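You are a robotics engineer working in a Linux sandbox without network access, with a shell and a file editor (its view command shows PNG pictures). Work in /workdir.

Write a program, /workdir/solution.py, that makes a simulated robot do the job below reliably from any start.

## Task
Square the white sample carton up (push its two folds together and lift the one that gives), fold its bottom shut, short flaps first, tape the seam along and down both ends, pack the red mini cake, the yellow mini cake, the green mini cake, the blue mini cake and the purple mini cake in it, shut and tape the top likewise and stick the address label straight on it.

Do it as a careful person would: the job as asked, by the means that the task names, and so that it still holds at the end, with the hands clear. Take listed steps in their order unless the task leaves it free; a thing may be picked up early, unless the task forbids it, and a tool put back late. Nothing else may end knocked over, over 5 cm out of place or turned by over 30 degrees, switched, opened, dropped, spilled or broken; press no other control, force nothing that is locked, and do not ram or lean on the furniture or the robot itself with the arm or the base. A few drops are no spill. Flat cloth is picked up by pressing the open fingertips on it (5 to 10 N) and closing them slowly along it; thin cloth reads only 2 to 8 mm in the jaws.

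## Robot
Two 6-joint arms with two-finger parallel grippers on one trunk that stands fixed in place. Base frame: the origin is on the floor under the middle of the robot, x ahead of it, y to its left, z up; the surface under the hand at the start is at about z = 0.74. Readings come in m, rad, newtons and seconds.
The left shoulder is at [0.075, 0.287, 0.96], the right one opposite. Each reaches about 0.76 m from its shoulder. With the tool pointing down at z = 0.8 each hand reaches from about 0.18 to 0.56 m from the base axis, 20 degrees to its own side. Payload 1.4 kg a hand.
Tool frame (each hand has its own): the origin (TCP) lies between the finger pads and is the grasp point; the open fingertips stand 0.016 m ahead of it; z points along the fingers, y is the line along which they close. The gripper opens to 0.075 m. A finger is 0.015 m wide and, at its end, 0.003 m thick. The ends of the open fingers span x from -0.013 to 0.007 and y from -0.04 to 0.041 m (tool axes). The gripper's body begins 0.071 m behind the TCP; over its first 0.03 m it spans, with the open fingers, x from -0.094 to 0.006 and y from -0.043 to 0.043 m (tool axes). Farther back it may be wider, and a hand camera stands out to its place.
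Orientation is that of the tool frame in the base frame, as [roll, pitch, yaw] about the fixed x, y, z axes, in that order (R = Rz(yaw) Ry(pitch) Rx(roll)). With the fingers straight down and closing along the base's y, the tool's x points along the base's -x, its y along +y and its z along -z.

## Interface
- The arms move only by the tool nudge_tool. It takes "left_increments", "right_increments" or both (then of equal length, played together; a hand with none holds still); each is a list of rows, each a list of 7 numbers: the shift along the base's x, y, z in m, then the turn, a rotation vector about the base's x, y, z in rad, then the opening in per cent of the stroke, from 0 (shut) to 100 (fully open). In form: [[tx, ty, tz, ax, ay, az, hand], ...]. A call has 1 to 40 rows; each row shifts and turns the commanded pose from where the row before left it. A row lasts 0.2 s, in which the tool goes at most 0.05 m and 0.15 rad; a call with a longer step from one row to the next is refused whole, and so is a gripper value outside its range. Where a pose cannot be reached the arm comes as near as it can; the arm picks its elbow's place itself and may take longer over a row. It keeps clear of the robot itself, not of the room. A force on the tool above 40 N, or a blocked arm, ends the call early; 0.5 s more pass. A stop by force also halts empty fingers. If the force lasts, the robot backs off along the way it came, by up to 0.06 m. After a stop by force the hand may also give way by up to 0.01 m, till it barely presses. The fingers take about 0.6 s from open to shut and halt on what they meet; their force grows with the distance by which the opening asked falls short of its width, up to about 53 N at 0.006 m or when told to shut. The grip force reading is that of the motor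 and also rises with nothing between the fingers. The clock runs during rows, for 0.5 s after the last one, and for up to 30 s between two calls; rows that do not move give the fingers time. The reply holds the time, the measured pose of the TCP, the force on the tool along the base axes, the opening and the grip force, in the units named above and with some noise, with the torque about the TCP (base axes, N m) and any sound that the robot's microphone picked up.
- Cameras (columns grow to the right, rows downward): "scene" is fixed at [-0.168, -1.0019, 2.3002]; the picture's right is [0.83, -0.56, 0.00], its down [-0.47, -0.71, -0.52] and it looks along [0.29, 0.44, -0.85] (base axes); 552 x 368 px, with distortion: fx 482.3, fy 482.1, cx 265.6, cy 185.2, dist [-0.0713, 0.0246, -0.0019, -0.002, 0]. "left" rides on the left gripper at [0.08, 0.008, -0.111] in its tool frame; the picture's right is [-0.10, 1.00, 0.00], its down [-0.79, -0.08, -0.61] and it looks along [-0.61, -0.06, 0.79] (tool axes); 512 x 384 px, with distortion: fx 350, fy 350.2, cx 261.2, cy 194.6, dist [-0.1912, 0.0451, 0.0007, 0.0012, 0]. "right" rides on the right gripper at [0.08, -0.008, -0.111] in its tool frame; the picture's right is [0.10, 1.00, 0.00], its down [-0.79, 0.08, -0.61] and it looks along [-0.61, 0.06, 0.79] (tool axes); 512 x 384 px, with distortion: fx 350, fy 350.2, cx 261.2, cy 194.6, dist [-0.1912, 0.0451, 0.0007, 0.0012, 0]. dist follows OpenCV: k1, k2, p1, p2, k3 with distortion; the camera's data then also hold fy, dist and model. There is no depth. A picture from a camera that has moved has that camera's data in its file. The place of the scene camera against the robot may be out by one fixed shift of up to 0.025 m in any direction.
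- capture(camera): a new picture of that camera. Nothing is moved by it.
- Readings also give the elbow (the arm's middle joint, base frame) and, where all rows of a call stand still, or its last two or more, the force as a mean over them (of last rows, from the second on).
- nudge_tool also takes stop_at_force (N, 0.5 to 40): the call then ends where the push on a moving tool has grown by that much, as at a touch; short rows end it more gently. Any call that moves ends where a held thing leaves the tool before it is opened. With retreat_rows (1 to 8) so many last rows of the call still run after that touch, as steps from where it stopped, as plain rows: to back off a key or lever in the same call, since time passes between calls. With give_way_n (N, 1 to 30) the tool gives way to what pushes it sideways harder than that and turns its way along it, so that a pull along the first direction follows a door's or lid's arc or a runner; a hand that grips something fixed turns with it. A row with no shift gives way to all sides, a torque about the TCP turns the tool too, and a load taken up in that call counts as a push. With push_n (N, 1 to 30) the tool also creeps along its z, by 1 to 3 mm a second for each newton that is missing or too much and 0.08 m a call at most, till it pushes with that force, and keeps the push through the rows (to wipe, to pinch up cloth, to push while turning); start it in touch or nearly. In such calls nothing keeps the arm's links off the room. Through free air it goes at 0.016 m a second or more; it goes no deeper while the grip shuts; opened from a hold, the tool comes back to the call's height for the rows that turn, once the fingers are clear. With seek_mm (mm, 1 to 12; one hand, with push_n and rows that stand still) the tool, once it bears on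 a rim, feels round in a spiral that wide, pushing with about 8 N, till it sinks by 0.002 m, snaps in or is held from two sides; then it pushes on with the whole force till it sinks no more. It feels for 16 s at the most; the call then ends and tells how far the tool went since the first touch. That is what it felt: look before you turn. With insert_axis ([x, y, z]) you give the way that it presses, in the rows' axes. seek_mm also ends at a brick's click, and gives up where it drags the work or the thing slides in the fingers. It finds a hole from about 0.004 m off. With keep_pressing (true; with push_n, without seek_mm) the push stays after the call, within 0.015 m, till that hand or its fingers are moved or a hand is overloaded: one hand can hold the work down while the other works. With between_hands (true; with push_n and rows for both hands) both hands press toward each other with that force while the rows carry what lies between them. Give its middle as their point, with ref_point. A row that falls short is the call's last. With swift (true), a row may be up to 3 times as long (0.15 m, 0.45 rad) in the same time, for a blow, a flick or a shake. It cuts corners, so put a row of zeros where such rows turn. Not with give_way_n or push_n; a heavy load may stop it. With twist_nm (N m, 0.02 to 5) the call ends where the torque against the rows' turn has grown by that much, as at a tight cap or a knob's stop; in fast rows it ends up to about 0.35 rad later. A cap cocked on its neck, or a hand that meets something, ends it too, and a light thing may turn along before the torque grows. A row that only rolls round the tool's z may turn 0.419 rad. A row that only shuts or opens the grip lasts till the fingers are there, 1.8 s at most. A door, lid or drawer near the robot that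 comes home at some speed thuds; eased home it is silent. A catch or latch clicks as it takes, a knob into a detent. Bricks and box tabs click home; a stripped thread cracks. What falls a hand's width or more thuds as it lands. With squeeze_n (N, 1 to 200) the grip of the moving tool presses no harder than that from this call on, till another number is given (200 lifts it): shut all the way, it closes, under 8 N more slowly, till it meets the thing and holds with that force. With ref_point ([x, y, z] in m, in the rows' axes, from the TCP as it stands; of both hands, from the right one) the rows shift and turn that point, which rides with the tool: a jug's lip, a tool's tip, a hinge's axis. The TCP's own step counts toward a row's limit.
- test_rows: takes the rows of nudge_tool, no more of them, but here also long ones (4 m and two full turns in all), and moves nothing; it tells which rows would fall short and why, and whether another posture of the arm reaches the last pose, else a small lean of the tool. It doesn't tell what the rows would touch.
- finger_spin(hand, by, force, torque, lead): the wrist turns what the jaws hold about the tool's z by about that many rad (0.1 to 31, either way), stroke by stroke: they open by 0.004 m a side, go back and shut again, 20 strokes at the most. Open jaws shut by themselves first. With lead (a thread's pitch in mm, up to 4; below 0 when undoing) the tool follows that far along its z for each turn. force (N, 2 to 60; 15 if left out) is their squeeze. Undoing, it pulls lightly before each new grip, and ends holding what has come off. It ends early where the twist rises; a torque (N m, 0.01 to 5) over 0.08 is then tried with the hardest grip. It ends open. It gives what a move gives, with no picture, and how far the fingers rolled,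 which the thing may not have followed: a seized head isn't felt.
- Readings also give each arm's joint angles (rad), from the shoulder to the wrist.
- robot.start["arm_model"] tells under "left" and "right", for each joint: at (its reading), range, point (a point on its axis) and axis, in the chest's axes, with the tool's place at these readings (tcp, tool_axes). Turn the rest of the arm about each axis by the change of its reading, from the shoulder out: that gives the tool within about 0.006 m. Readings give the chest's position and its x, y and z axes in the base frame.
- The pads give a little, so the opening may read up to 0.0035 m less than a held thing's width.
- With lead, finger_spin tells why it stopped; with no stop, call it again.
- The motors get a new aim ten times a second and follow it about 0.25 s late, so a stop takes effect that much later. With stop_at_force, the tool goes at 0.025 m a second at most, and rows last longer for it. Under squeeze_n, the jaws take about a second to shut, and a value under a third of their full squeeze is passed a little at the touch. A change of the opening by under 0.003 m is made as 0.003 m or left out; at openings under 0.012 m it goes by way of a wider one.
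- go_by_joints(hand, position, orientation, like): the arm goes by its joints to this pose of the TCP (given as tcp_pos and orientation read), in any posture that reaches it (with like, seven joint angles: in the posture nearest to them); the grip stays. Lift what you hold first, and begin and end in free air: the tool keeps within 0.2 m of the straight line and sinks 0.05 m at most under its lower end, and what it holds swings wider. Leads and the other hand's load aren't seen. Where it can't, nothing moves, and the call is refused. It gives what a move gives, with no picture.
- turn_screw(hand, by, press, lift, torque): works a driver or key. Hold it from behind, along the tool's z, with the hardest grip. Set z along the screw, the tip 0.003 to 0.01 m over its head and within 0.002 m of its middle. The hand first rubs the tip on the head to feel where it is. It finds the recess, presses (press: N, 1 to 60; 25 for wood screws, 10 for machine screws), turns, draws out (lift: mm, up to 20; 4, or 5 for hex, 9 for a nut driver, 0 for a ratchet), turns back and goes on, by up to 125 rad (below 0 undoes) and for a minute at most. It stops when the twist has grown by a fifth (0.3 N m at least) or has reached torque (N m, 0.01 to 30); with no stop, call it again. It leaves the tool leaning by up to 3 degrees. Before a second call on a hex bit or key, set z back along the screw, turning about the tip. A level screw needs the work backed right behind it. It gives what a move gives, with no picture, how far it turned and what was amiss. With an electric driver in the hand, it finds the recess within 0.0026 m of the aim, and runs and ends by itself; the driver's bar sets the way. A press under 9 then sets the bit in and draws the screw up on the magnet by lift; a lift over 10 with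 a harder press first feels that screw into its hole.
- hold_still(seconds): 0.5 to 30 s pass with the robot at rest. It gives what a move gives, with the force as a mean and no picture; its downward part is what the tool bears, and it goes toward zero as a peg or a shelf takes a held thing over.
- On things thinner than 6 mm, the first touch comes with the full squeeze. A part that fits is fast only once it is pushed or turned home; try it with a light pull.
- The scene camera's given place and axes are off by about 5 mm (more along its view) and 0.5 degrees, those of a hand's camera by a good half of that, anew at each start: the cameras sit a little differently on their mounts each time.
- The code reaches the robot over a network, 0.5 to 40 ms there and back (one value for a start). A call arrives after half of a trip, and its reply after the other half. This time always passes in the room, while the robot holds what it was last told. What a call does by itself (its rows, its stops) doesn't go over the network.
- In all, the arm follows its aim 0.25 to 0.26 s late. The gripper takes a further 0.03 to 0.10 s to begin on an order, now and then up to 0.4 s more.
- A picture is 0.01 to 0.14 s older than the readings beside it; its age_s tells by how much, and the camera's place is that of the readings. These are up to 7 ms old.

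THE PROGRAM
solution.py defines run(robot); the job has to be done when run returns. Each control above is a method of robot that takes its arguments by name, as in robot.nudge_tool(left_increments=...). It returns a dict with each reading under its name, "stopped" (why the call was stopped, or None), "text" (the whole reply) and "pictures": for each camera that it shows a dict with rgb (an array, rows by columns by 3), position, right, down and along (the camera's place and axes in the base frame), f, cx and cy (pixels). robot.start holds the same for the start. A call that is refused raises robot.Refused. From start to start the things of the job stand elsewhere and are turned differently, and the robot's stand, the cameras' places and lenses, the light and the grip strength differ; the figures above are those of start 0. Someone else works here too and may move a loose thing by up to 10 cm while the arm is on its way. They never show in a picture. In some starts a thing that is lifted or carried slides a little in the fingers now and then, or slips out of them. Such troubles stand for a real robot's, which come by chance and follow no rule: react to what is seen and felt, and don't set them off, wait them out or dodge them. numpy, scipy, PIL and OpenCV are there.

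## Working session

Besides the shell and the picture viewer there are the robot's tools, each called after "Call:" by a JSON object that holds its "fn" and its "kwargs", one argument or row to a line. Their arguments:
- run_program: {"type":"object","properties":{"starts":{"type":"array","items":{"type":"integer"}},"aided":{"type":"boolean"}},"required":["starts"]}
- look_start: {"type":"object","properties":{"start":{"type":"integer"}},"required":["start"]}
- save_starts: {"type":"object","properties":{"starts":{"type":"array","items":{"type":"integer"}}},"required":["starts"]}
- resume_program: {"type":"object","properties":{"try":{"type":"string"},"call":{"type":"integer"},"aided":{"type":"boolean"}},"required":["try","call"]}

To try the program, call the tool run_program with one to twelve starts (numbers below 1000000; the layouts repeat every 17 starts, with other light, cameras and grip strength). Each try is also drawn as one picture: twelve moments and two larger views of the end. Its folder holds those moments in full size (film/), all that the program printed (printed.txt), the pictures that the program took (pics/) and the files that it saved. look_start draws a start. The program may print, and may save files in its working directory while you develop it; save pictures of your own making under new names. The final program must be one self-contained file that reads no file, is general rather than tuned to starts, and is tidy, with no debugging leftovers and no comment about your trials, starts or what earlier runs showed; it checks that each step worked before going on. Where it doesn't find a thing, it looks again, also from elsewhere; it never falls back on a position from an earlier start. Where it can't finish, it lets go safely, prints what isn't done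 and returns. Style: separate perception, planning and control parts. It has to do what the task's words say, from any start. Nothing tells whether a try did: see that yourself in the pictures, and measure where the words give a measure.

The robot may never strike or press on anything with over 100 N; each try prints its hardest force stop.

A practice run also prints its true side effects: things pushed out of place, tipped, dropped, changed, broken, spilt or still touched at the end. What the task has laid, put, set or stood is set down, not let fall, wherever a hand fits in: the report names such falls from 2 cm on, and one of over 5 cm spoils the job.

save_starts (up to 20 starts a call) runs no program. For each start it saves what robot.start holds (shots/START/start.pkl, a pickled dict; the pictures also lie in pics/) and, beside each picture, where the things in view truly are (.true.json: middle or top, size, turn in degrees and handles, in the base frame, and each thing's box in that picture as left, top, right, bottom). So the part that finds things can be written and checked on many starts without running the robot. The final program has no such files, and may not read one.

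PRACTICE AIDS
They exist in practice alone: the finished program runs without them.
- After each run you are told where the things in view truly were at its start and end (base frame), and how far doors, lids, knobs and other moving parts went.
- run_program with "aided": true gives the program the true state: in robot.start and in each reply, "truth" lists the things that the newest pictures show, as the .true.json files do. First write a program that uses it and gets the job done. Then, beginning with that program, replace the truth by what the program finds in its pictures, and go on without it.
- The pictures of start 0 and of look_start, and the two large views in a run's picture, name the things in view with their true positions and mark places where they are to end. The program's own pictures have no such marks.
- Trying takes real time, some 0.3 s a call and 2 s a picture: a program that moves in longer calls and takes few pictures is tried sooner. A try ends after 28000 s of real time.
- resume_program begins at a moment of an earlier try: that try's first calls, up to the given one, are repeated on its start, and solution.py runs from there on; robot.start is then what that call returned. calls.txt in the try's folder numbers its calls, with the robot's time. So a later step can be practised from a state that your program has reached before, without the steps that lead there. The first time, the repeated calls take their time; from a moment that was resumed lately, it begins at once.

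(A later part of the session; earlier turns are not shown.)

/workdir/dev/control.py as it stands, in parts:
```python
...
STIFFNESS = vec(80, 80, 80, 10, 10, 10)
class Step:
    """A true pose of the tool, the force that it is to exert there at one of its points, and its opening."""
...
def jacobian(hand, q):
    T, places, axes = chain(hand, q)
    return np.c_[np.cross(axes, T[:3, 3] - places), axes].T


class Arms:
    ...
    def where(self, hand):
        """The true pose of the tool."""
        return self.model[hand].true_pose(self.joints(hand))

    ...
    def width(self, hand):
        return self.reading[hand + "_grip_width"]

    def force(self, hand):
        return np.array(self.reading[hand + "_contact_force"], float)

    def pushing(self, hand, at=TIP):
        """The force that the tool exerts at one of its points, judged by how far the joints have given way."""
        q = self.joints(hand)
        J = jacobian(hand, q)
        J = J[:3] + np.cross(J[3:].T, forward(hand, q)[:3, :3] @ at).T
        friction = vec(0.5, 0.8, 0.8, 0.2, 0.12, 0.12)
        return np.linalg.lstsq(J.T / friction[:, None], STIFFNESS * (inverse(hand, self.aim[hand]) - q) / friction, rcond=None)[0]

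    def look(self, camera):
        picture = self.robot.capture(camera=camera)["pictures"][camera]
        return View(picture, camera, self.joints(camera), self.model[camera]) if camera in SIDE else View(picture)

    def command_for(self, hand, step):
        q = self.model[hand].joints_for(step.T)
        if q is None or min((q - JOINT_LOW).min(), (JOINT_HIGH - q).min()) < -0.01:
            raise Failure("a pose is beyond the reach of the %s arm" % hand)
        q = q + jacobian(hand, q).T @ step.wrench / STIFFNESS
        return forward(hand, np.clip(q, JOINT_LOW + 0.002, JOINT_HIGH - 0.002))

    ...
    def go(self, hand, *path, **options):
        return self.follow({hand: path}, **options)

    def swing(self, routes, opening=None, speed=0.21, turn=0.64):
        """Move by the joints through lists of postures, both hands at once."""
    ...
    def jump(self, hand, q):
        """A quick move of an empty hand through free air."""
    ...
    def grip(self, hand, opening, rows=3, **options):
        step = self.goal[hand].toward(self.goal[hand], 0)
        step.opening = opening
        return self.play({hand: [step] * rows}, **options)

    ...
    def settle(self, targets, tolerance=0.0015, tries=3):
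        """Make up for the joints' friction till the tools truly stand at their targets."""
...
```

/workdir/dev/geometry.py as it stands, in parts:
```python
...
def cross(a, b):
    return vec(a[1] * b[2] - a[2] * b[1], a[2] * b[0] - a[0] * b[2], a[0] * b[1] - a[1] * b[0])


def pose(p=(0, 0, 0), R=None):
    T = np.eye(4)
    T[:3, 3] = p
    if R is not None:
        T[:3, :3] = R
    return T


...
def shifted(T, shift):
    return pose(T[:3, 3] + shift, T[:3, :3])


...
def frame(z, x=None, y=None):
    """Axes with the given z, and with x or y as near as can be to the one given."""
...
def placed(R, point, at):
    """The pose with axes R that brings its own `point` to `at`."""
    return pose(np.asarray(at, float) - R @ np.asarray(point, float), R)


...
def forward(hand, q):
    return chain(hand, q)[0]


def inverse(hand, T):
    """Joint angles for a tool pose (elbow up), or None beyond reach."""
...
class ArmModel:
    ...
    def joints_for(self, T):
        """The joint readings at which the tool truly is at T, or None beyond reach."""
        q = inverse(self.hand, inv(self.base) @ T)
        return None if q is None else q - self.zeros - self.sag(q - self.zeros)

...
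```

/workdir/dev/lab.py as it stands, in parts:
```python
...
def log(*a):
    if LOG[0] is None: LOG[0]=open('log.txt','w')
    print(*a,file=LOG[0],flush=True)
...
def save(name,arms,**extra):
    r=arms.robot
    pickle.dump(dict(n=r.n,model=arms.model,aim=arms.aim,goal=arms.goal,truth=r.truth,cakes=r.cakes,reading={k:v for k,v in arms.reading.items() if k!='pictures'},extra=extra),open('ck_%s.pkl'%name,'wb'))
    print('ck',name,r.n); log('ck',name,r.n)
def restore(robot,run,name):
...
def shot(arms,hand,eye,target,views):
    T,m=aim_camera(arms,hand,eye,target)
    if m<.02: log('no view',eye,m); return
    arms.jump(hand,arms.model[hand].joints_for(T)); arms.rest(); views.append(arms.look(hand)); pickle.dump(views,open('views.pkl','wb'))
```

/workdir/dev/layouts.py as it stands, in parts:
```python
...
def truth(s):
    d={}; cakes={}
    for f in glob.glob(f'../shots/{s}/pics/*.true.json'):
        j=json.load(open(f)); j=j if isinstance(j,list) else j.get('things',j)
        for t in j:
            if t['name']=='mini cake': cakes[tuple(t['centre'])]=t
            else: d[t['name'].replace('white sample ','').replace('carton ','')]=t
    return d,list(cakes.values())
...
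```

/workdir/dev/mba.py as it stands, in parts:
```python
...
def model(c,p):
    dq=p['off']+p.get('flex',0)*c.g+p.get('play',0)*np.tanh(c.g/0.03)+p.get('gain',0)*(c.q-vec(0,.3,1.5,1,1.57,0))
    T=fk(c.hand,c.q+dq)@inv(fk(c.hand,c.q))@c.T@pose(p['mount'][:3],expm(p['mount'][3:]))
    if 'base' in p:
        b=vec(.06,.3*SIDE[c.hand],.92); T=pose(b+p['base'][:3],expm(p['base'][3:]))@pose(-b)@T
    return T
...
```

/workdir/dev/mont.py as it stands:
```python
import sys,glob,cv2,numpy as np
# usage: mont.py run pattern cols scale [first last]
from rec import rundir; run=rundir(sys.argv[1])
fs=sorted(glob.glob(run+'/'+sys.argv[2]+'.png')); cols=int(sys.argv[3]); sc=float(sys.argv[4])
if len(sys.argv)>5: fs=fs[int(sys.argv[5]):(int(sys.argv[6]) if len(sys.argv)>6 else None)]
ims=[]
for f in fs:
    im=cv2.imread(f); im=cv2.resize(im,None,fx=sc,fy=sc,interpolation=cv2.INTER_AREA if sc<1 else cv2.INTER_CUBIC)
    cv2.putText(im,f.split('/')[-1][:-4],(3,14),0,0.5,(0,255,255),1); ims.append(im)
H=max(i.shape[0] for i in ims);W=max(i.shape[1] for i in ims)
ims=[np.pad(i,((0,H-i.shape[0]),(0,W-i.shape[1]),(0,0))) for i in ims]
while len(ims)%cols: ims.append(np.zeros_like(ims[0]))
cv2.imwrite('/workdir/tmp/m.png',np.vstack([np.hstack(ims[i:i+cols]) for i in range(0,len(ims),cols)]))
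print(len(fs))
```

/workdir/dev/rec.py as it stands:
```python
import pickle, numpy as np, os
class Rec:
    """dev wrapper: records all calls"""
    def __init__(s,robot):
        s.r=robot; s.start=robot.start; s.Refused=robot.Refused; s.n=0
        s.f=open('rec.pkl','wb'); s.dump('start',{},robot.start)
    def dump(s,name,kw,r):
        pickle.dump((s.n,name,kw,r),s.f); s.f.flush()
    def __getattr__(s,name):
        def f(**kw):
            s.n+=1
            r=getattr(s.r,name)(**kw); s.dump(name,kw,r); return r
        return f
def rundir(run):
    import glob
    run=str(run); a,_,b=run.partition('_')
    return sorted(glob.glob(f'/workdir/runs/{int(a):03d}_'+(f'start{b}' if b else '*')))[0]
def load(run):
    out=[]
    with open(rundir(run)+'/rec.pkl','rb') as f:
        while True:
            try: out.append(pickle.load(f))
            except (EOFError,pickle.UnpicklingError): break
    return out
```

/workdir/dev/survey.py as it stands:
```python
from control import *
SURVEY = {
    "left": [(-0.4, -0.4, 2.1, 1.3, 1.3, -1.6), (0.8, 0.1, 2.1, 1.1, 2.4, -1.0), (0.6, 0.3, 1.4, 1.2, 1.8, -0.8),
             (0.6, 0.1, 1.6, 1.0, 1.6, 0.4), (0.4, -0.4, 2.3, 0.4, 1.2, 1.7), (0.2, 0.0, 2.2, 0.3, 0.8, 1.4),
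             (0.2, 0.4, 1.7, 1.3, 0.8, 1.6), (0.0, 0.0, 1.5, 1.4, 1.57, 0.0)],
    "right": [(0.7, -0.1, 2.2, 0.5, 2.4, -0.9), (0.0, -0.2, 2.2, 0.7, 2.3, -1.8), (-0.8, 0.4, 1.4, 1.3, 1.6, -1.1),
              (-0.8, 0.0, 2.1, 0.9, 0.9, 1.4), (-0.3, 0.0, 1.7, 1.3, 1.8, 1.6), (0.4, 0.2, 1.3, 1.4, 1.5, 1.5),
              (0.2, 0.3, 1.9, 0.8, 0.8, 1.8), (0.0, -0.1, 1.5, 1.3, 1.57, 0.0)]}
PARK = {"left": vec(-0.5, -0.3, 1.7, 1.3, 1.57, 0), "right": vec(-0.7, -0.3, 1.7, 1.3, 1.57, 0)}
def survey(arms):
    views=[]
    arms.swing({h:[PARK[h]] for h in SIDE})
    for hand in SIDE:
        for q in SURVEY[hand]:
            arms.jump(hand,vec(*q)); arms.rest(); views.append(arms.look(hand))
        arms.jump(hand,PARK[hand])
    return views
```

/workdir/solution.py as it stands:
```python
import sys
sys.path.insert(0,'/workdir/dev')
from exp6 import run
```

View /workdir/tmp/m.png

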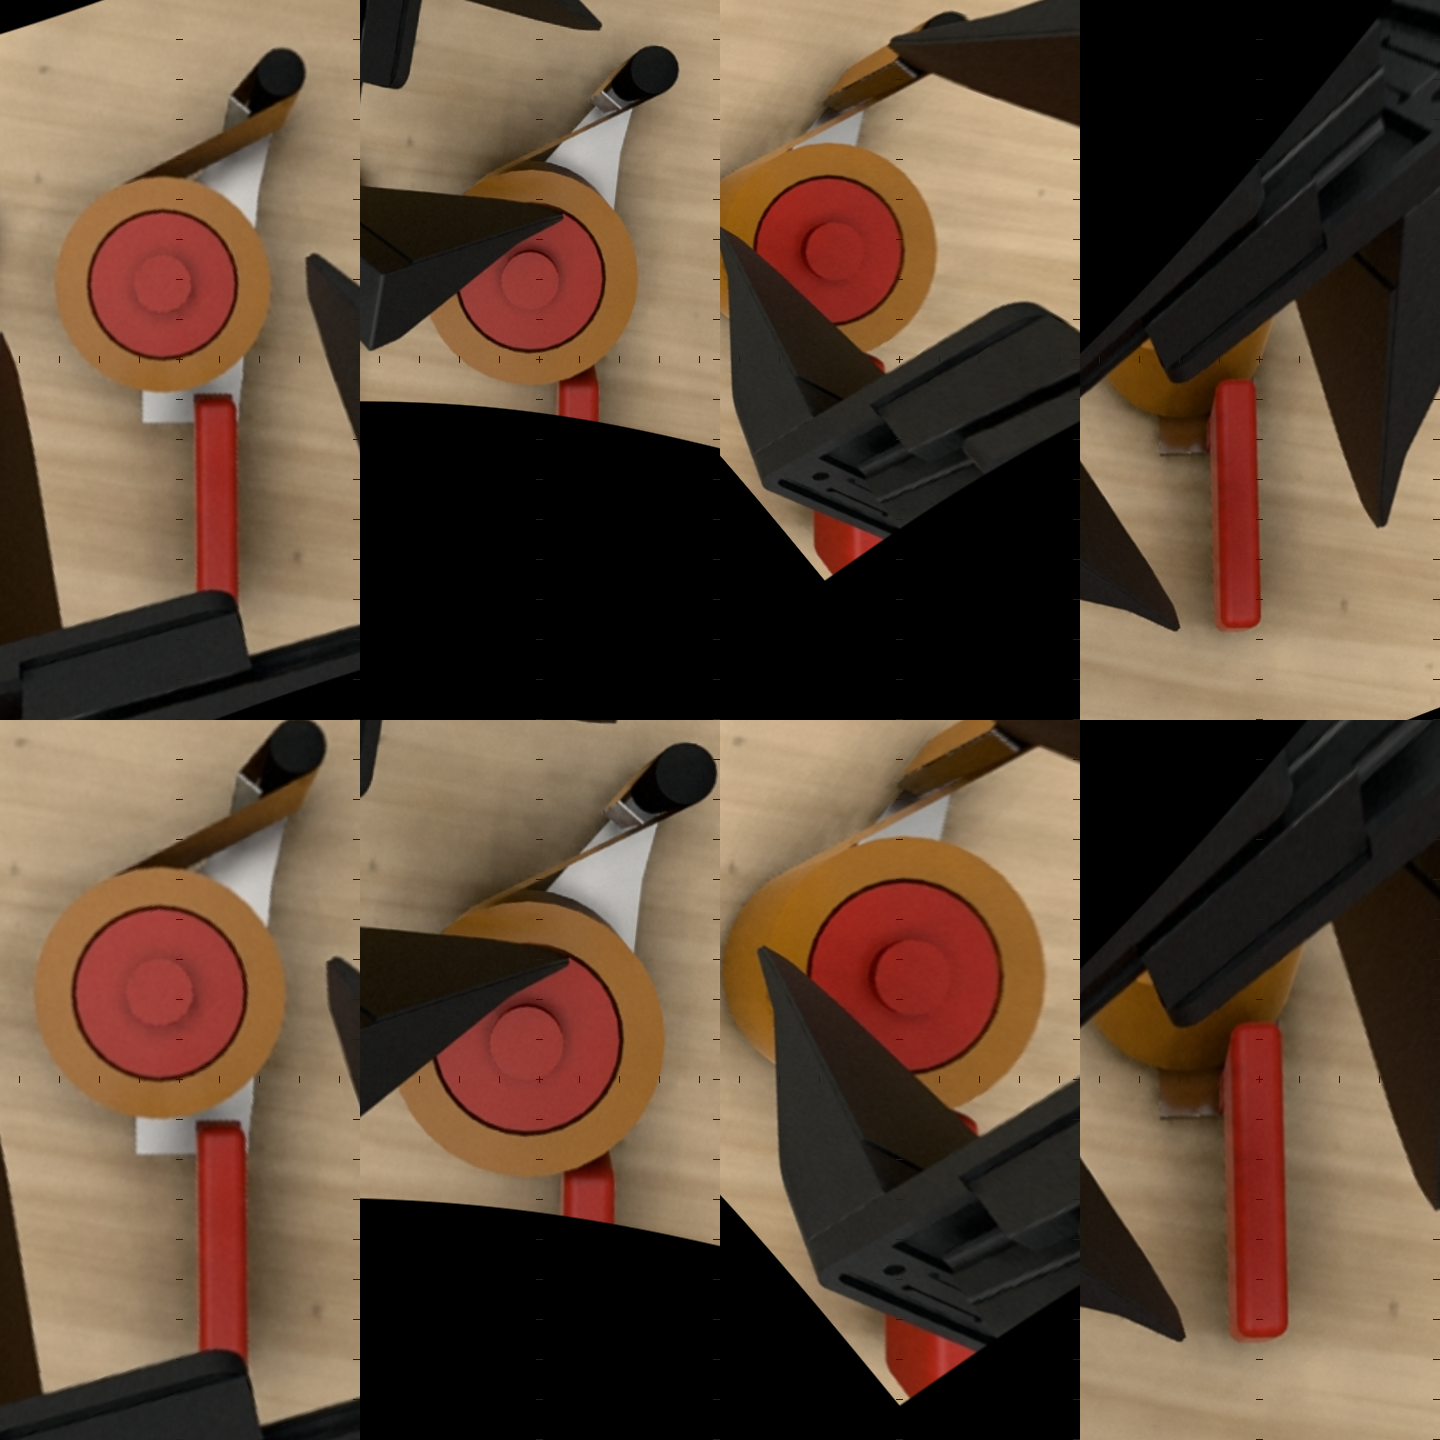

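```bash
cd /workdir/dev
python - <<'E'
s=open('control.py').read()
s=s.replace("""        q = q + jacobian(hand, q).T @ step.wrench / STIFFNESS
""","""        mass, centre = self.model[hand].load
        q = q + jacobian(hand, q).T @ (step.wrench + Step(step.T, 9.81 * mass * EZ, centre).wrench) / STIFFNESS
""")
s=s.replace("""        J = jacobian(hand, q)
        J = J[:3] + np.cross(J[3:].T, forward(hand, q)[:3, :3] @ at).T
        friction = vec(0.5, 0.8, 0.8, 0.2, 0.12, 0.12)
        return np.linalg.lstsq(J.T / friction[:, None], STIFFNESS * (inverse(hand, self.aim[hand]) - q) / friction, rcond=None)[0]
""","""        J, T, (mass, centre) = jacobian(hand, q), forward(hand, q), self.model[hand].load
        torques = STIFFNESS * (inverse(hand, self.aim[hand]) - q) - J.T @ Step(T, 9.81 * mass * EZ, centre).wrench
        J = J[:3] + np.cross(J[3:].T, T[:3, :3] @ at).T
        friction = vec(0.5, 0.8, 0.8, 0.2, 0.12, 0.12)
        return np.linalg.lstsq(J.T / friction[:, None], torques / friction, rcond=None)[0]
""")
open('control.py','w').write(s)
E
cat > exp6.py <<'E'
from lab import *
def grasp(phi,at=(-.188,.032,-.007)): return pose(at,frame(vec(np.sin(phi),0,-np.cos(phi)),x=EX))
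def upright(p,s,lean):
    h=np.cos(lean)*s+np.sin(lean)*EZ
    return pose(p,frame(cross(EZ,s),x=-h))
def run(robot):
    r,arms,_=restore(robot,'6_3','survey'); views=[]
    g=r.truth['red tape gun']; G=pose(g['centre'],rz(g['yaw']*DEG))@pose((.1415,-.0505,0))
    H=grasp(25*DEG); T=G@H; com=tf(inv(H),(-.125,.045,0)); m=arms.model['right']
    def show(tag):
        W=arms.where('right')@inv(H); g=r.now.get('red tape gun',{})
        log(tag,r.n,'pred',tf(W,(-.1415,.0505,0)),'true',g.get('centre'),g.get('yaw'),g.get('tilt'),g.get('handles'),'predh',tf(W,(-.235,.032,0)),'w',arms.width('right'),arms.pushing('right',com).round(1),arms.force('right'),arms.reading['right_torque'])
    arms.swing({'right':[m.joints_for(shifted(T,.09*EZ))]},opening={'right':.05}); arms.look('scene')
    arms.go('right',T); arms.settle({'right':T}); show('at'); views.append(arms.look('right'))
    arms.grip('right',0,5); show('shut')
    for z in (.02,.05,.08): arms.go('right',shifted(T,z*EZ),speed=.05); show(z)
    arms.go('right',shifted(T,.06*EZ),speed=.05); show(z)
    arms.look('scene'); views.append(arms.look('right')); show('seen')
    save('held',arms)
    m.load=(.35,com)
    U=upright(vec(.46,-.42,.83),EY,75*DEG)@H
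    arms.go('right',shifted(T,.14*EZ)); show('up')
    arms.swing({'right':[m.joints_for(U)]},speed=.12,turn=.4); arms.look('scene'); show('upright')
    shot(arms,'left',vec(.42,-.05,1.02),vec(.44,-.42,.95),views); show('seen')
    shot(arms,'left',vec(.22,-.1,1.05),vec(.44,-.42,.95),views)
    save('upright',arms)
E
python - <<'E'
from exp6 import *
v_,sc,M=pickle.load(open(rundir('6_3')+'/survey.pkl','rb')); m=M['right']
G=pose((.459,-.624,.769),rz(12*DEG))@pose((.1415,-.0505,0)); H=grasp(25*DEG)
for z in (0,.09,.14): print(m.joints_for(shifted(G@H,z*EZ)))
for y in (-.42,-.3,-.2):
  for lean in (45,75,110): print(y,lean,m.joints_for(upright(vec(.46,y,.77),EY,lean*DEG)@H))
E
```

```text
[-0.976  0.927  1.509  0.54   1.196  1.972]
[-0.973  0.753  1.43   0.792  1.196  1.974]
[-0.972  0.693  1.326  0.955  1.196  1.976]
-0.42 45 [ 0.254  0.126  2.54  -0.725  2.132 -0.656]
-0.42 75 [-0.245 -0.071  2.399 -0.324  1.475 -0.359]
-0.42 110 [-0.728  0.29   2.058 -0.163  0.801 -0.1  ]
-0.3 45 [ 0.604  0.269  2.3   -0.501  2.45  -0.461]
-0.3 75 [ 0.177 -0.088  2.409 -0.302  1.859 -0.177]
-0.3 110 [-0.431  0.065  2.373 -0.375  1.054  0.099]
-0.2 45 [ 0.809  0.463  1.957 -0.194  2.623 -0.268]
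-0.2 75 [ 0.493  0.038  2.265 -0.219  2.139 -0.016]
-0.2 110 [-0.101 -0.03   2.49  -0.459  1.35   0.259]
```

Call:
{"fn": "resume_program", "kwargs": {
  "try": "006_start3",
  "call": 51,
  "aided": true
}}

```text
start 3: the program ran to its end; ended at 72 s after 24 calls; force stops 0; side effects: so gun is still touched; picture: runs/016_start3/film.png
truly, at the start (base frame, m): white sample carton middle [0.372, -0.214, 0.742], turned -88.0 degrees; mini cake middle [0.294, 0.19, 0.76], turned 18.0 degrees; white sample carton inside top [0.327, -0.216, 0.828], turned -88.0 degrees; mini cake middle [0.327, 0.031, 0.76], turned -106.0 degrees; mini cake middle [0.42, -0.016, 0.76], turned -171.0 degrees; mini cake middle [0.541, -0.087, 0.76], turned 9.0 degrees; mini cake middle [0.376, 0.221, 0.76], turned -108.0 degrees; address label middle [0.537, 0.071, 0.815], turned -88.0 degrees; white sample carton left bottom flap middle [0.28, -0.183, 0.749], turned to 0.0 degrees (shut 90.0, open 0.0); white sample carton left wall middle [0.37, -0.179, 0.749], turned to 2.0 degrees (shut 90.0, open 0.0); white sample carton front bottom flap middle [0.278, -0.218, 0.742], turned to 0.0 degrees (shut 90.0, open 0.0); white sample carton left top flap middle [0.46, -0.175, 0.749], turned to 0.0 degrees (shut 90.0, open 0.0); white sample carton front top flap middle [0.465, -0.21, 0.742], turned to 0.0 degrees (shut 90.0, open 0.0); white sample carton back bottom flap middle [0.285, -0.388, 0.752], turned to 0.0 degrees (shut 90.0, open 0.0); white sample carton back wall middle [0.379, -0.384, 0.752], turned to 178.0 degrees (shut 90.0, open 0.0); white sample carton right bottom flap middle [0.29, -0.423, 0.745], turned to -0.0 degrees (shut 90.0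, open 0.0)
truly, at the end (base frame, m): mini cake middle [0.294, 0.19, 0.76], turned 18.0 degrees; white sample carton inside top [0.327, -0.216, 0.828], turned -88.0 degrees; mini cake middle [0.327, 0.031, 0.76], turned -106.0 degrees; mini cake middle [0.42, -0.016, 0.76], turned -171.0 degrees; mini cake middle [0.541, -0.087, 0.76], turned 9.0 degrees; mini cake middle [0.376, 0.221, 0.76], turned -108.0 degrees; address label middle [0.537, 0.071, 0.815], turned -88.0 degrees; red tape gun middle [0.46, -0.431, 0.971], turned -98.0 degrees; white sample carton left bottom flap middle [0.28, -0.183, 0.749], turned to 0.0 degrees (shut 90.0, open 0.0); white sample carton back top flap middle [0.473, -0.38, 0.752], turned to 0.0 degrees (shut 90.0, open 0.0); white sample carton front bottom flap middle [0.278, -0.218, 0.742], turned to 0.0 degrees (shut 90.0, open 0.0); white sample carton right top flap middle [0.47, -0.415, 0.745], turned to -0.0 degrees (shut 90.0, open 0.0); white sample carton left wall middle [0.37, -0.179, 0.749], turned to 2.0 degrees (shut 90.0, open 0.0); white sample carton back wall middle [0.379, -0.384, 0.752], turned to 178.0 degrees (shut 90.0, open 0.0); white sample carton right wall middle [0.38, -0.419, 0.745], turned to 2.0 degrees (shut 90.0, open 0.0); white sample carton back bottom flap middle [0.285, -0.388, 0.752], turned to 0.0 degrees (shut 90.0, open 0.0)
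truly, parts that move: white sample carton left bottom flap turns from 90 (shut) to 0 (open) degrees: 0 at the start, 0 to 0 on the way, 0 at the end; white sample carton left wall turns from 90 (shut) to 0 (open) degrees: 2 at the start, 2 to 2 on the way, 2 at the end; white sample carton front bottom flap turns from 90 (shut) to 0 (open) degrees: 0 at the start, 0 to 0 on the way, 0 at the end; white sample carton left top flap turns from 90 (shut) to 0 (open) degrees: 0 at the start, 0 to 0 on the way, 0 at the end; white sample carton front top flap turns from 90 (shut) to 0 (open) degrees: 0 at the start, 0 to 0 on the way, 0 at the end; white sample carton back bottom flap turns from 90 (shut) to 0 (open) degrees: 0 at the start, 0 to 0 on the way, 0 at the end; white sample carton back wall turns from 90 (shut) to 0 (open) degrees: 178 at the start, 178 to 178 on the way, 178 at the end; white sample carton right bottom flap turns from 90 (shut) to 0 (open) degrees: -0 at the start, -0 to -0 on the way, -0 at the end
ck held 65
ck upright 75
```

```bash
cd /workdir/dev; cut -c1-260 ../runs/016_start3/log.txt; python mont.py 16 'pics/*' 3 1
```

```text
at 57 pred [ 0.46  -0.624  0.77 ] true [0.459, -0.624, 0.769] 12.0 0 [[0.371, -0.661, 0.769]] predh [ 0.373 -0.662  0.77 ] w 0.0493 [-0.5  0.2  0.4] [-1.7  3.5  4.4] [-0.02, 0.32, 0.02]
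shut 59 pred [ 0.459 -0.625  0.77 ] true [0.46, -0.625, 0.769] 12.0 0 [[0.372, -0.66, 0.769]] predh [ 0.371 -0.662  0.77 ] w 0.0217 [ 0.   0.3 -0. ] [-0.4  1.1  1.2] [0.05, 0.16, 0.05]
0.02 60 pred [ 0.457 -0.624  0.774] true [0.457, -0.624, 0.771] 11.0 1 [[0.369, -0.659, 0.773]] predh [ 0.369 -0.661  0.775] w 0.0217 [-1.6  0.2  2.1] [ 4.6 -7.  -7.2] [-0.14, -0.05, -0.03]
0.05 61 pred [ 0.446 -0.615  0.786] true [0.445, -0.615, 0.782] 11.0 5 [[0.357, -0.65, 0.788]] predh [ 0.358 -0.652  0.791] w 0.0217 [-1.2 -0.5  4.8] [ 0.   1.6 -6.2] [-0.13, 0.08, -0.04]
0.08 62 pred [ 0.446 -0.616  0.816] true [0.445, -0.616, 0.812] 11.0 5 [[0.357, -0.651, 0.819]] predh [ 0.359 -0.653  0.822] w 0.0217 [-1.2 -0.4  5. ] [ 1.7 -1.5 -6.7] [-0.13, 0.17, 0.06]
0.08 63 pred [ 0.449 -0.622  0.814] true [0.449, -0.622, 0.813] 11.0 4 [[0.361, -0.657, 0.818]] predh [ 0.362 -0.659  0.82 ] w 0.0217 [0.6 0.1 2.6] [ 0.   1.4 -2.1] [-0.08, 0.22, 0.02]
seen 65 pred [ 0.449 -0.622  0.814] true [0.449, -0.622, 0.813] 11.0 4 [[0.361, -0.657, 0.818]] predh [ 0.362 -0.659  0.82 ] w 0.0217 [0.6 0.1 2.6] [ 0.   1.4 -2.1] [-0.08, 0.22, 0.02]
ck held 65
up 66 pred [ 0.455 -0.623  0.893] true [0.455, -0.623, 0.892] 11.0 2 [[0.367, -0.659, 0.894]] predh [ 0.368 -0.66   0.896] w 0.0217 [-1.   0.   2.5] [ 0.9  0.1 -5.7] [-0.24, 0.26, 0.0]
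upright 69 pred [ 0.457 -0.431  0.971] true [0.46, -0.431, 0.971] -98.0 88 [[0.463, -0.392, 1.058]] predh [ 0.46  -0.39   1.058] w 0.0217 [-0.8  0.1  1.9] [ 4.3 -1.4 -1.6] [0.19, 0.09, 0.01]
seen 72 pred [ 0.457 -0.431  0.971] true [0.46, -0.431, 0.971] -98.0 88 [[0.463, -0.392, 1.058]] predh [ 0.46  -0.39   1.058] w 0.0217 [-0.8  0.1  1.9] [ 2.5 -1.5 -3.4] [0.19, 0.03, 0.02]
ck upright 75
7
```

View /workdir/tmp/m.png

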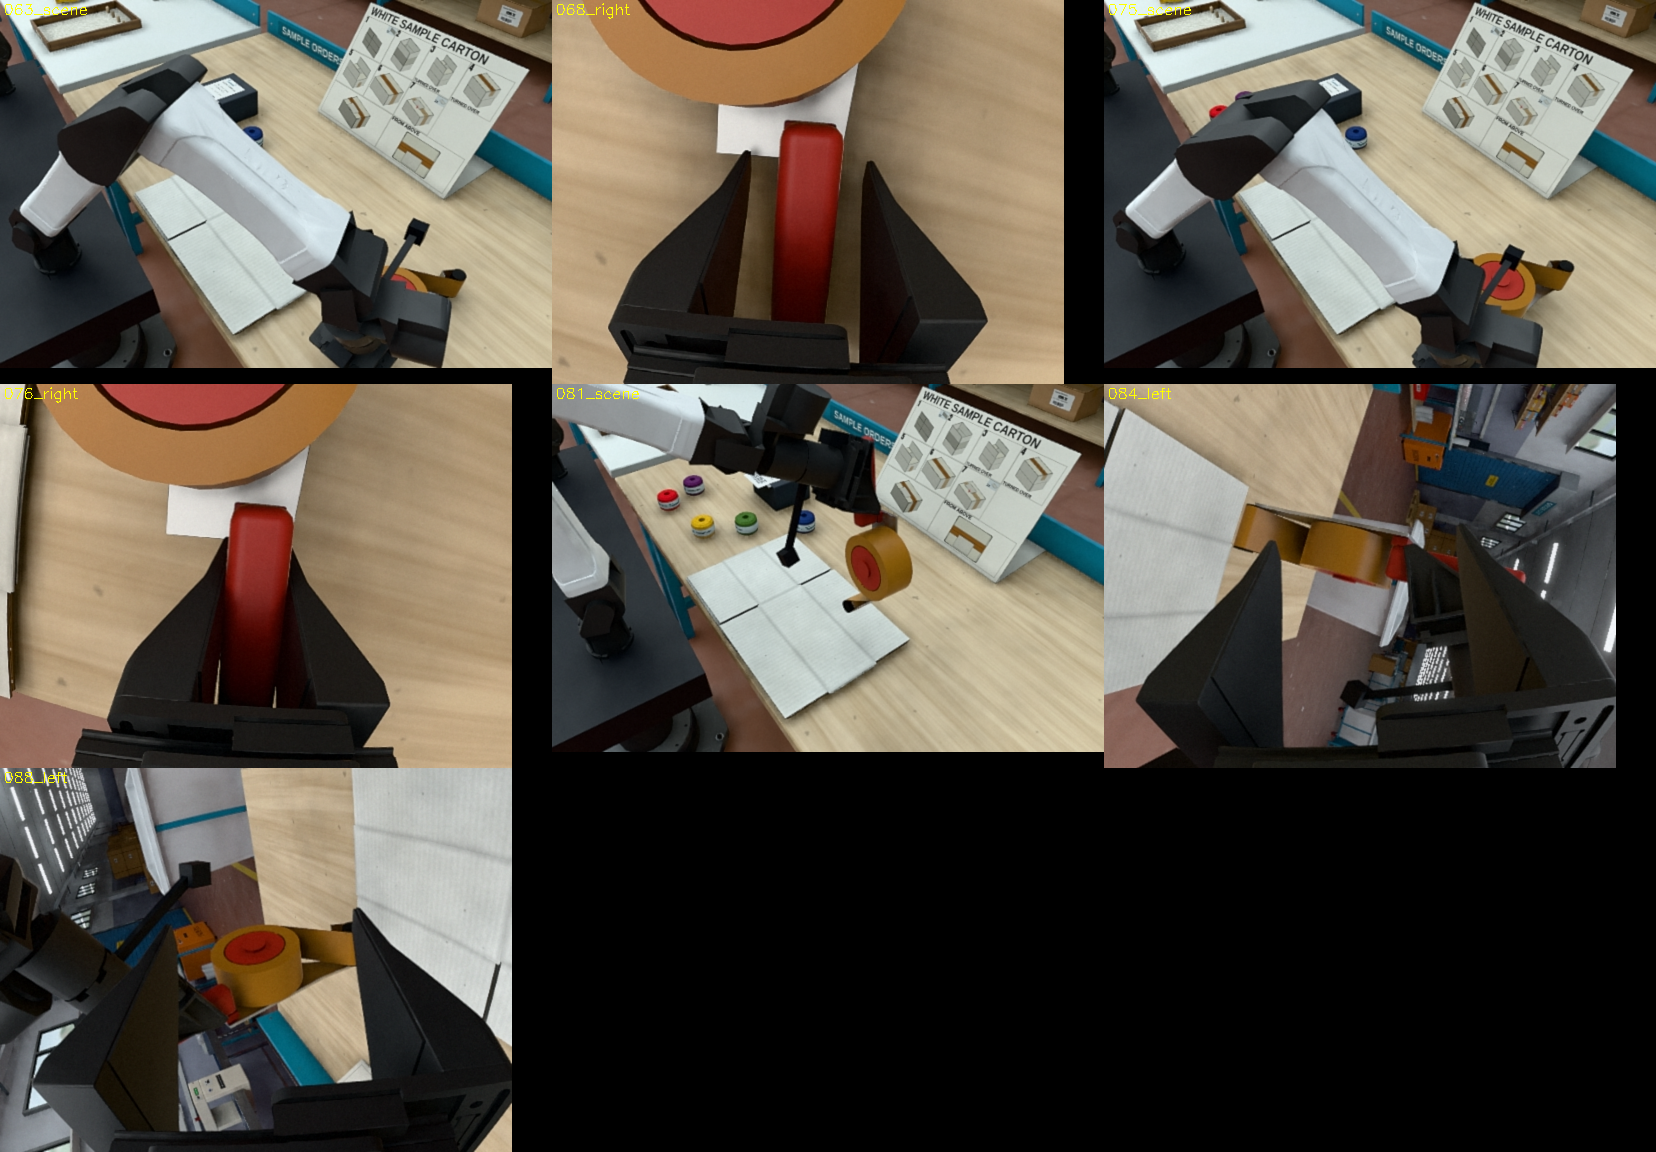

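```bash
cd /workdir/dev; cat > exp7.py <<'E'
from exp6 import *
def run(robot):
    r,arms,_=restore(robot,'16_3','upright'); views=[]
    H=grasp(25*DEG); com=tf(inv(H),(-.125,.045,0)); m=arms.model['right']; m.load=(.42,com); RP=inv(H)[:3,3]
    def show(tag):
        W=arms.where('right')@inv(H); g=r.now.get('red tape gun',{}); c=r.now.get('left wall',{})
        log(tag,r.n,'roller',W[:3,3],'lean %.0f'%(np.arctan2(-W[2,0],-W[1,0])/DEG),'err',tf(W,(-.1415,.0505,0))-g.get('centre',np.nan),'push',arms.pushing('right',RP).round(1),c.get('centre'),[k for k in r.now if 'tape' in k and 'gun' not in k])
    def S(y,z,lean,F=(0,0,0)): return Step(upright(vec(.40,y,z),EY,lean*DEG)@H,F,RP)
    L=placed(frame(vec(.3,-.5,-1),x=-EX),TIP,(.37,-.12,.749))
    arms.jump('left',arms.model['left'].joints_for(shifted(L,.08*EZ)))
    arms.go('left',Step(shifted(L,.02*EZ),opening=0),Step(L,-10*EZ))
    arms.go('right',S(-.47,.79,70)); arms.look('scene'); show('over')
    z=.7655
    arms.go('right',S(-.47,z,70),speed=.04); show('touch')
    arms.go('right',S(-.47,z,70,-6*EZ)); show('press')
    for y in np.arange(-.455,-.34,.02):
        arms.go('right',S(y,z,70,-6*EZ),speed=.04); show(round(y,3))
    arms.look('scene'); arms.look('left'); save('laid',arms)
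    for dz in (0,.02,.04,.06):
        arms.go('right',S(y,z+dz,70),speed=.04); show(('lift',dz))
    arms.look('scene')
    for lean in (85,100,115):
        arms.go('right',S(y,z+dz,lean),speed=.04); show(('lean',lean))
    arms.look('scene')
    for dz in (.08,.1,.13):
        arms.go('right',S(y,z+dz,lean),speed=.04); show(('lift',dz))
    arms.look('scene')
E
sed -i 's/exp6/exp7/' ../solution.py; python -c "import exp7"
```

```text
(no output)
```

Call:
{"fn": "resume_program", "kwargs": {
  "try": "016_start3",
  "call": 75,
  "aided": true
}}

```text
start 3: the program ran to its end; ended at 100 s after 27 calls; force stops 0; side effects: so carton left is still touched; so gun is still touched; picture: runs/017_start3/film.png
truly, at the start (base frame, m): white sample carton middle [0.372, -0.214, 0.742], turned -88.0 degrees; mini cake middle [0.294, 0.19, 0.76], turned 18.0 degrees; white sample carton inside top [0.327, -0.216, 0.828], turned -88.0 degrees; mini cake middle [0.327, 0.031, 0.76], turned -106.0 degrees; mini cake middle [0.42, -0.016, 0.76], turned -171.0 degrees; mini cake middle [0.541, -0.087, 0.76], turned 9.0 degrees; mini cake middle [0.376, 0.221, 0.76], turned -108.0 degrees; address label middle [0.537, 0.071, 0.815], turned -88.0 degrees; white sample carton left bottom flap middle [0.28, -0.183, 0.749], turned to 0.0 degrees (shut 90.0, open 0.0); white sample carton left wall middle [0.37, -0.179, 0.749], turned to 2.0 degrees (shut 90.0, open 0.0); white sample carton front bottom flap middle [0.278, -0.218, 0.742], turned to 0.0 degrees (shut 90.0, open 0.0); white sample carton left top flap middle [0.46, -0.175, 0.749], turned to 0.0 degrees (shut 90.0, open 0.0); white sample carton front top flap middle [0.465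, -0.21, 0.742], turned to 0.0 degrees (shut 90.0, open 0.0); white sample carton back bottom flap middle [0.285, -0.388, 0.752], turned to 0.0 degrees (shut 90.0, open 0.0); white sample carton back wall middle [0.379, -0.384, 0.752], turned to 178.0 degrees (shut 90.0, open 0.0); white sample carton right bottom flap middle [0.29, -0.423, 0.745], turned to -0.0 degrees (shut 90.0, open 0.0)
truly, at the end (base frame, m): white sample carton middle [0.372, -0.214, 0.742], turned -88.0 degrees; mini cake middle [0.294, 0.19, 0.76], turned 18.0 degrees; white sample carton inside top [0.327, -0.216, 0.828], turned -88.0 degrees; mini cake middle [0.327, 0.031, 0.76], turned -106.0 degrees; mini cake middle [0.42, -0.016, 0.76], turned -171.0 degrees; mini cake middle [0.376, 0.221, 0.76], turned -108.0 degrees; address label middle [0.537, 0.071, 0.815], turned -88.0 degrees; red tape gun middle [0.403, -0.458, 0.996], turned 92.0 degrees; white sample carton left wall middle [0.37, -0.179, 0.749], turned to 2.0 degrees (shut 90.0, open 0.0); white sample carton left bottom flap middle [0.28, -0.183, 0.749], turned to 0.0 degrees (shut 90.0, open 0.0); white sample carton left top flap middle [0.46, -0.176, 0.749], turned to 0.0 degrees (shut 90.0, open 0.0); white sample carton front bottom flap middle [0.278, -0.218, 0.742], turned to 0.0 degrees (shut 90.0, open 0.0); label feeder middle [0.563, 0.072, 0.777], turned -88.0 degrees; white sample carton back wall middle [0.379, -0.384, 0.752], turned to 178.0 degrees (shut 90.0, open 0.0); white sample carton back bottom flap middle [0.285, -0.388, 0.752], turned to 0.0 degrees (shut 90.0, open 0.0); white sample carton back top flap middle [0.473, -0.38, 0.752], turned to 0.0 degrees (shut 90.0, open 0.0)
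truly, parts that move: white sample carton left bottom flap turns from 90 (shut) to 0 (open) degrees: 0 at the start, 0 to 0 on the way, 0 at the end; white sample carton left wall turns from 90 (shut) to 0 (open) degrees: 2 at the start, 2 to 2 on the way, 2 at the end; white sample carton front bottom flap turns from 90 (shut) to 0 (open) degrees: 0 at the start, 0 to 0 on the way, 0 at the end; white sample carton left top flap turns from 90 (shut) to 0 (open) degrees: 0 at the start, 0 to 0 on the way, 0 at the end; white sample carton front top flap turns from 90 (shut) to 0 (open) degrees: 0 at the start, 0 to 0 on the way, 0 at the end; white sample carton back bottom flap turns from 90 (shut) to 0 (open) degrees: 0 at the start, 0 to 0 on the way, 0 at the end; white sample carton back wall turns from 90 (shut) to 0 (open) degrees: 178 at the start, 178 to 178 on the way, 178 at the end; white sample carton right bottom flap turns from 90 (shut) to 0 (open) degrees: -0 at the start, -0 to -0 on the way, -0 at the end
ck laid 89
```

```bash
cd /workdir/dev; cut -c1-260 ../runs/017_start3/log.txt; python mont.py 17 'pics/*' 3 1.1 1
```

```text
over 79 roller [ 0.397 -0.468  0.787] lean 71 err [-0.003 -0.001 -0.001] push [ 0.6 -0.2 -0.2] [0.37, -0.179, 0.749] []
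touch 80 roller [ 0.399 -0.468  0.768] lean 70 err [-0.003 -0.002 -0.001] push [ 3.  -1.6 -4.3] [0.37, -0.179, 0.749] []
press 81 roller [ 0.395 -0.464  0.762] lean 71 err [-0.004 -0.001 -0.004] push [ 1.9 -1.2 -8.4] [0.37, -0.179, 0.749] []
-0.455 82 roller [ 0.396 -0.458  0.762] lean 70 err [-0.003  0.001 -0.004] push [-1.2  1.  -3.6] [0.37, -0.179, 0.749] []
-0.435 83 roller [ 0.397 -0.438  0.762] lean 70 err [-0.003  0.001 -0.003] push [-1.8  1.1 -2.9] [0.37, -0.179, 0.749] []
-0.415 84 roller [ 0.397 -0.418  0.762] lean 70 err [-0.004  0.001 -0.004] push [-1.2  0.9 -3.8] [0.37, -0.179, 0.749] []
-0.395 85 roller [ 0.398 -0.398  0.763] lean 70 err [-0.004  0.001 -0.003] push [-1.3  0.9 -3.7] [0.37, -0.179, 0.749] []
-0.375 86 roller [ 0.397 -0.377  0.763] lean 70 err [-0.003  0.001 -0.003] push [-1.4  0.8 -3.6] [0.37, -0.179, 0.749] []
-0.355 87 roller [ 0.398 -0.358  0.763] lean 70 err [-0.004  0.    -0.003] push [-2.3  1.2 -2.5] [0.37, -0.179, 0.749] []
ck laid 89
('lift', 0) 90 roller [ 0.4   -0.358  0.764] lean 69 err [-0.003 -0.002 -0.001] push [-1.2  0.9  1.8] [0.37, -0.179, 0.749] []
('lift', 0.02) 91 roller [ 0.397 -0.357  0.781] lean 70 err [-0.003 -0.001 -0.001] push [-2.2  1.3  3.4] [0.37, -0.179, 0.749] []
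('lift', 0.04) 92 roller [ 0.397 -0.358  0.8  ] lean 70 err [-0.003 -0.002 -0.001] push [-2.4  1.4  3.8] [0.37, -0.179, 0.749] []
('lift', 0.06) 93 roller [ 0.398 -0.356  0.821] lean 70 err [-0.003 -0.001 -0.   ] push [-1.7  1.   2.7] [0.37, -0.179, 0.749] []
('lean', 85) 95 roller [ 0.4   -0.357  0.824] lean 84 err [-0.004 -0.003 -0.001] push [-1.   0.4  1.4] [0.37, -0.179, 0.749] []
('lean', 100) 96 roller [ 0.395 -0.352  0.822] lean 100 err [-0.004 -0.003 -0.001] push [-0.1 -0.1  0.8] [0.37, -0.179, 0.749] []
('lean', 115) 97 roller [ 0.397 -0.354  0.822] lean 115 err [-0.003 -0.003 -0.002] push [-0.6 -0.4  1.8] [0.37, -0.179, 0.749] []
('lift', 0.08) 99 roller [ 0.398 -0.354  0.837] lean 115 err [-0.002 -0.002 -0.001] push [-2.7 -1.7  3.9] [0.37, -0.179, 0.749] []
('lift', 0.1) 100 roller [ 0.399 -0.355  0.858] lean 115 err [-0.003 -0.003 -0.001] push [-2.4 -1.4  3.5] [0.37, -0.179, 0.749] []
('lift', 0.13) 101 roller [ 0.399 -0.355  0.888] lean 115 err [-0.003 -0.002 -0.001] push [-2.3 -1.4  3.4] [0.37, -0.179, 0.749] []
6
```

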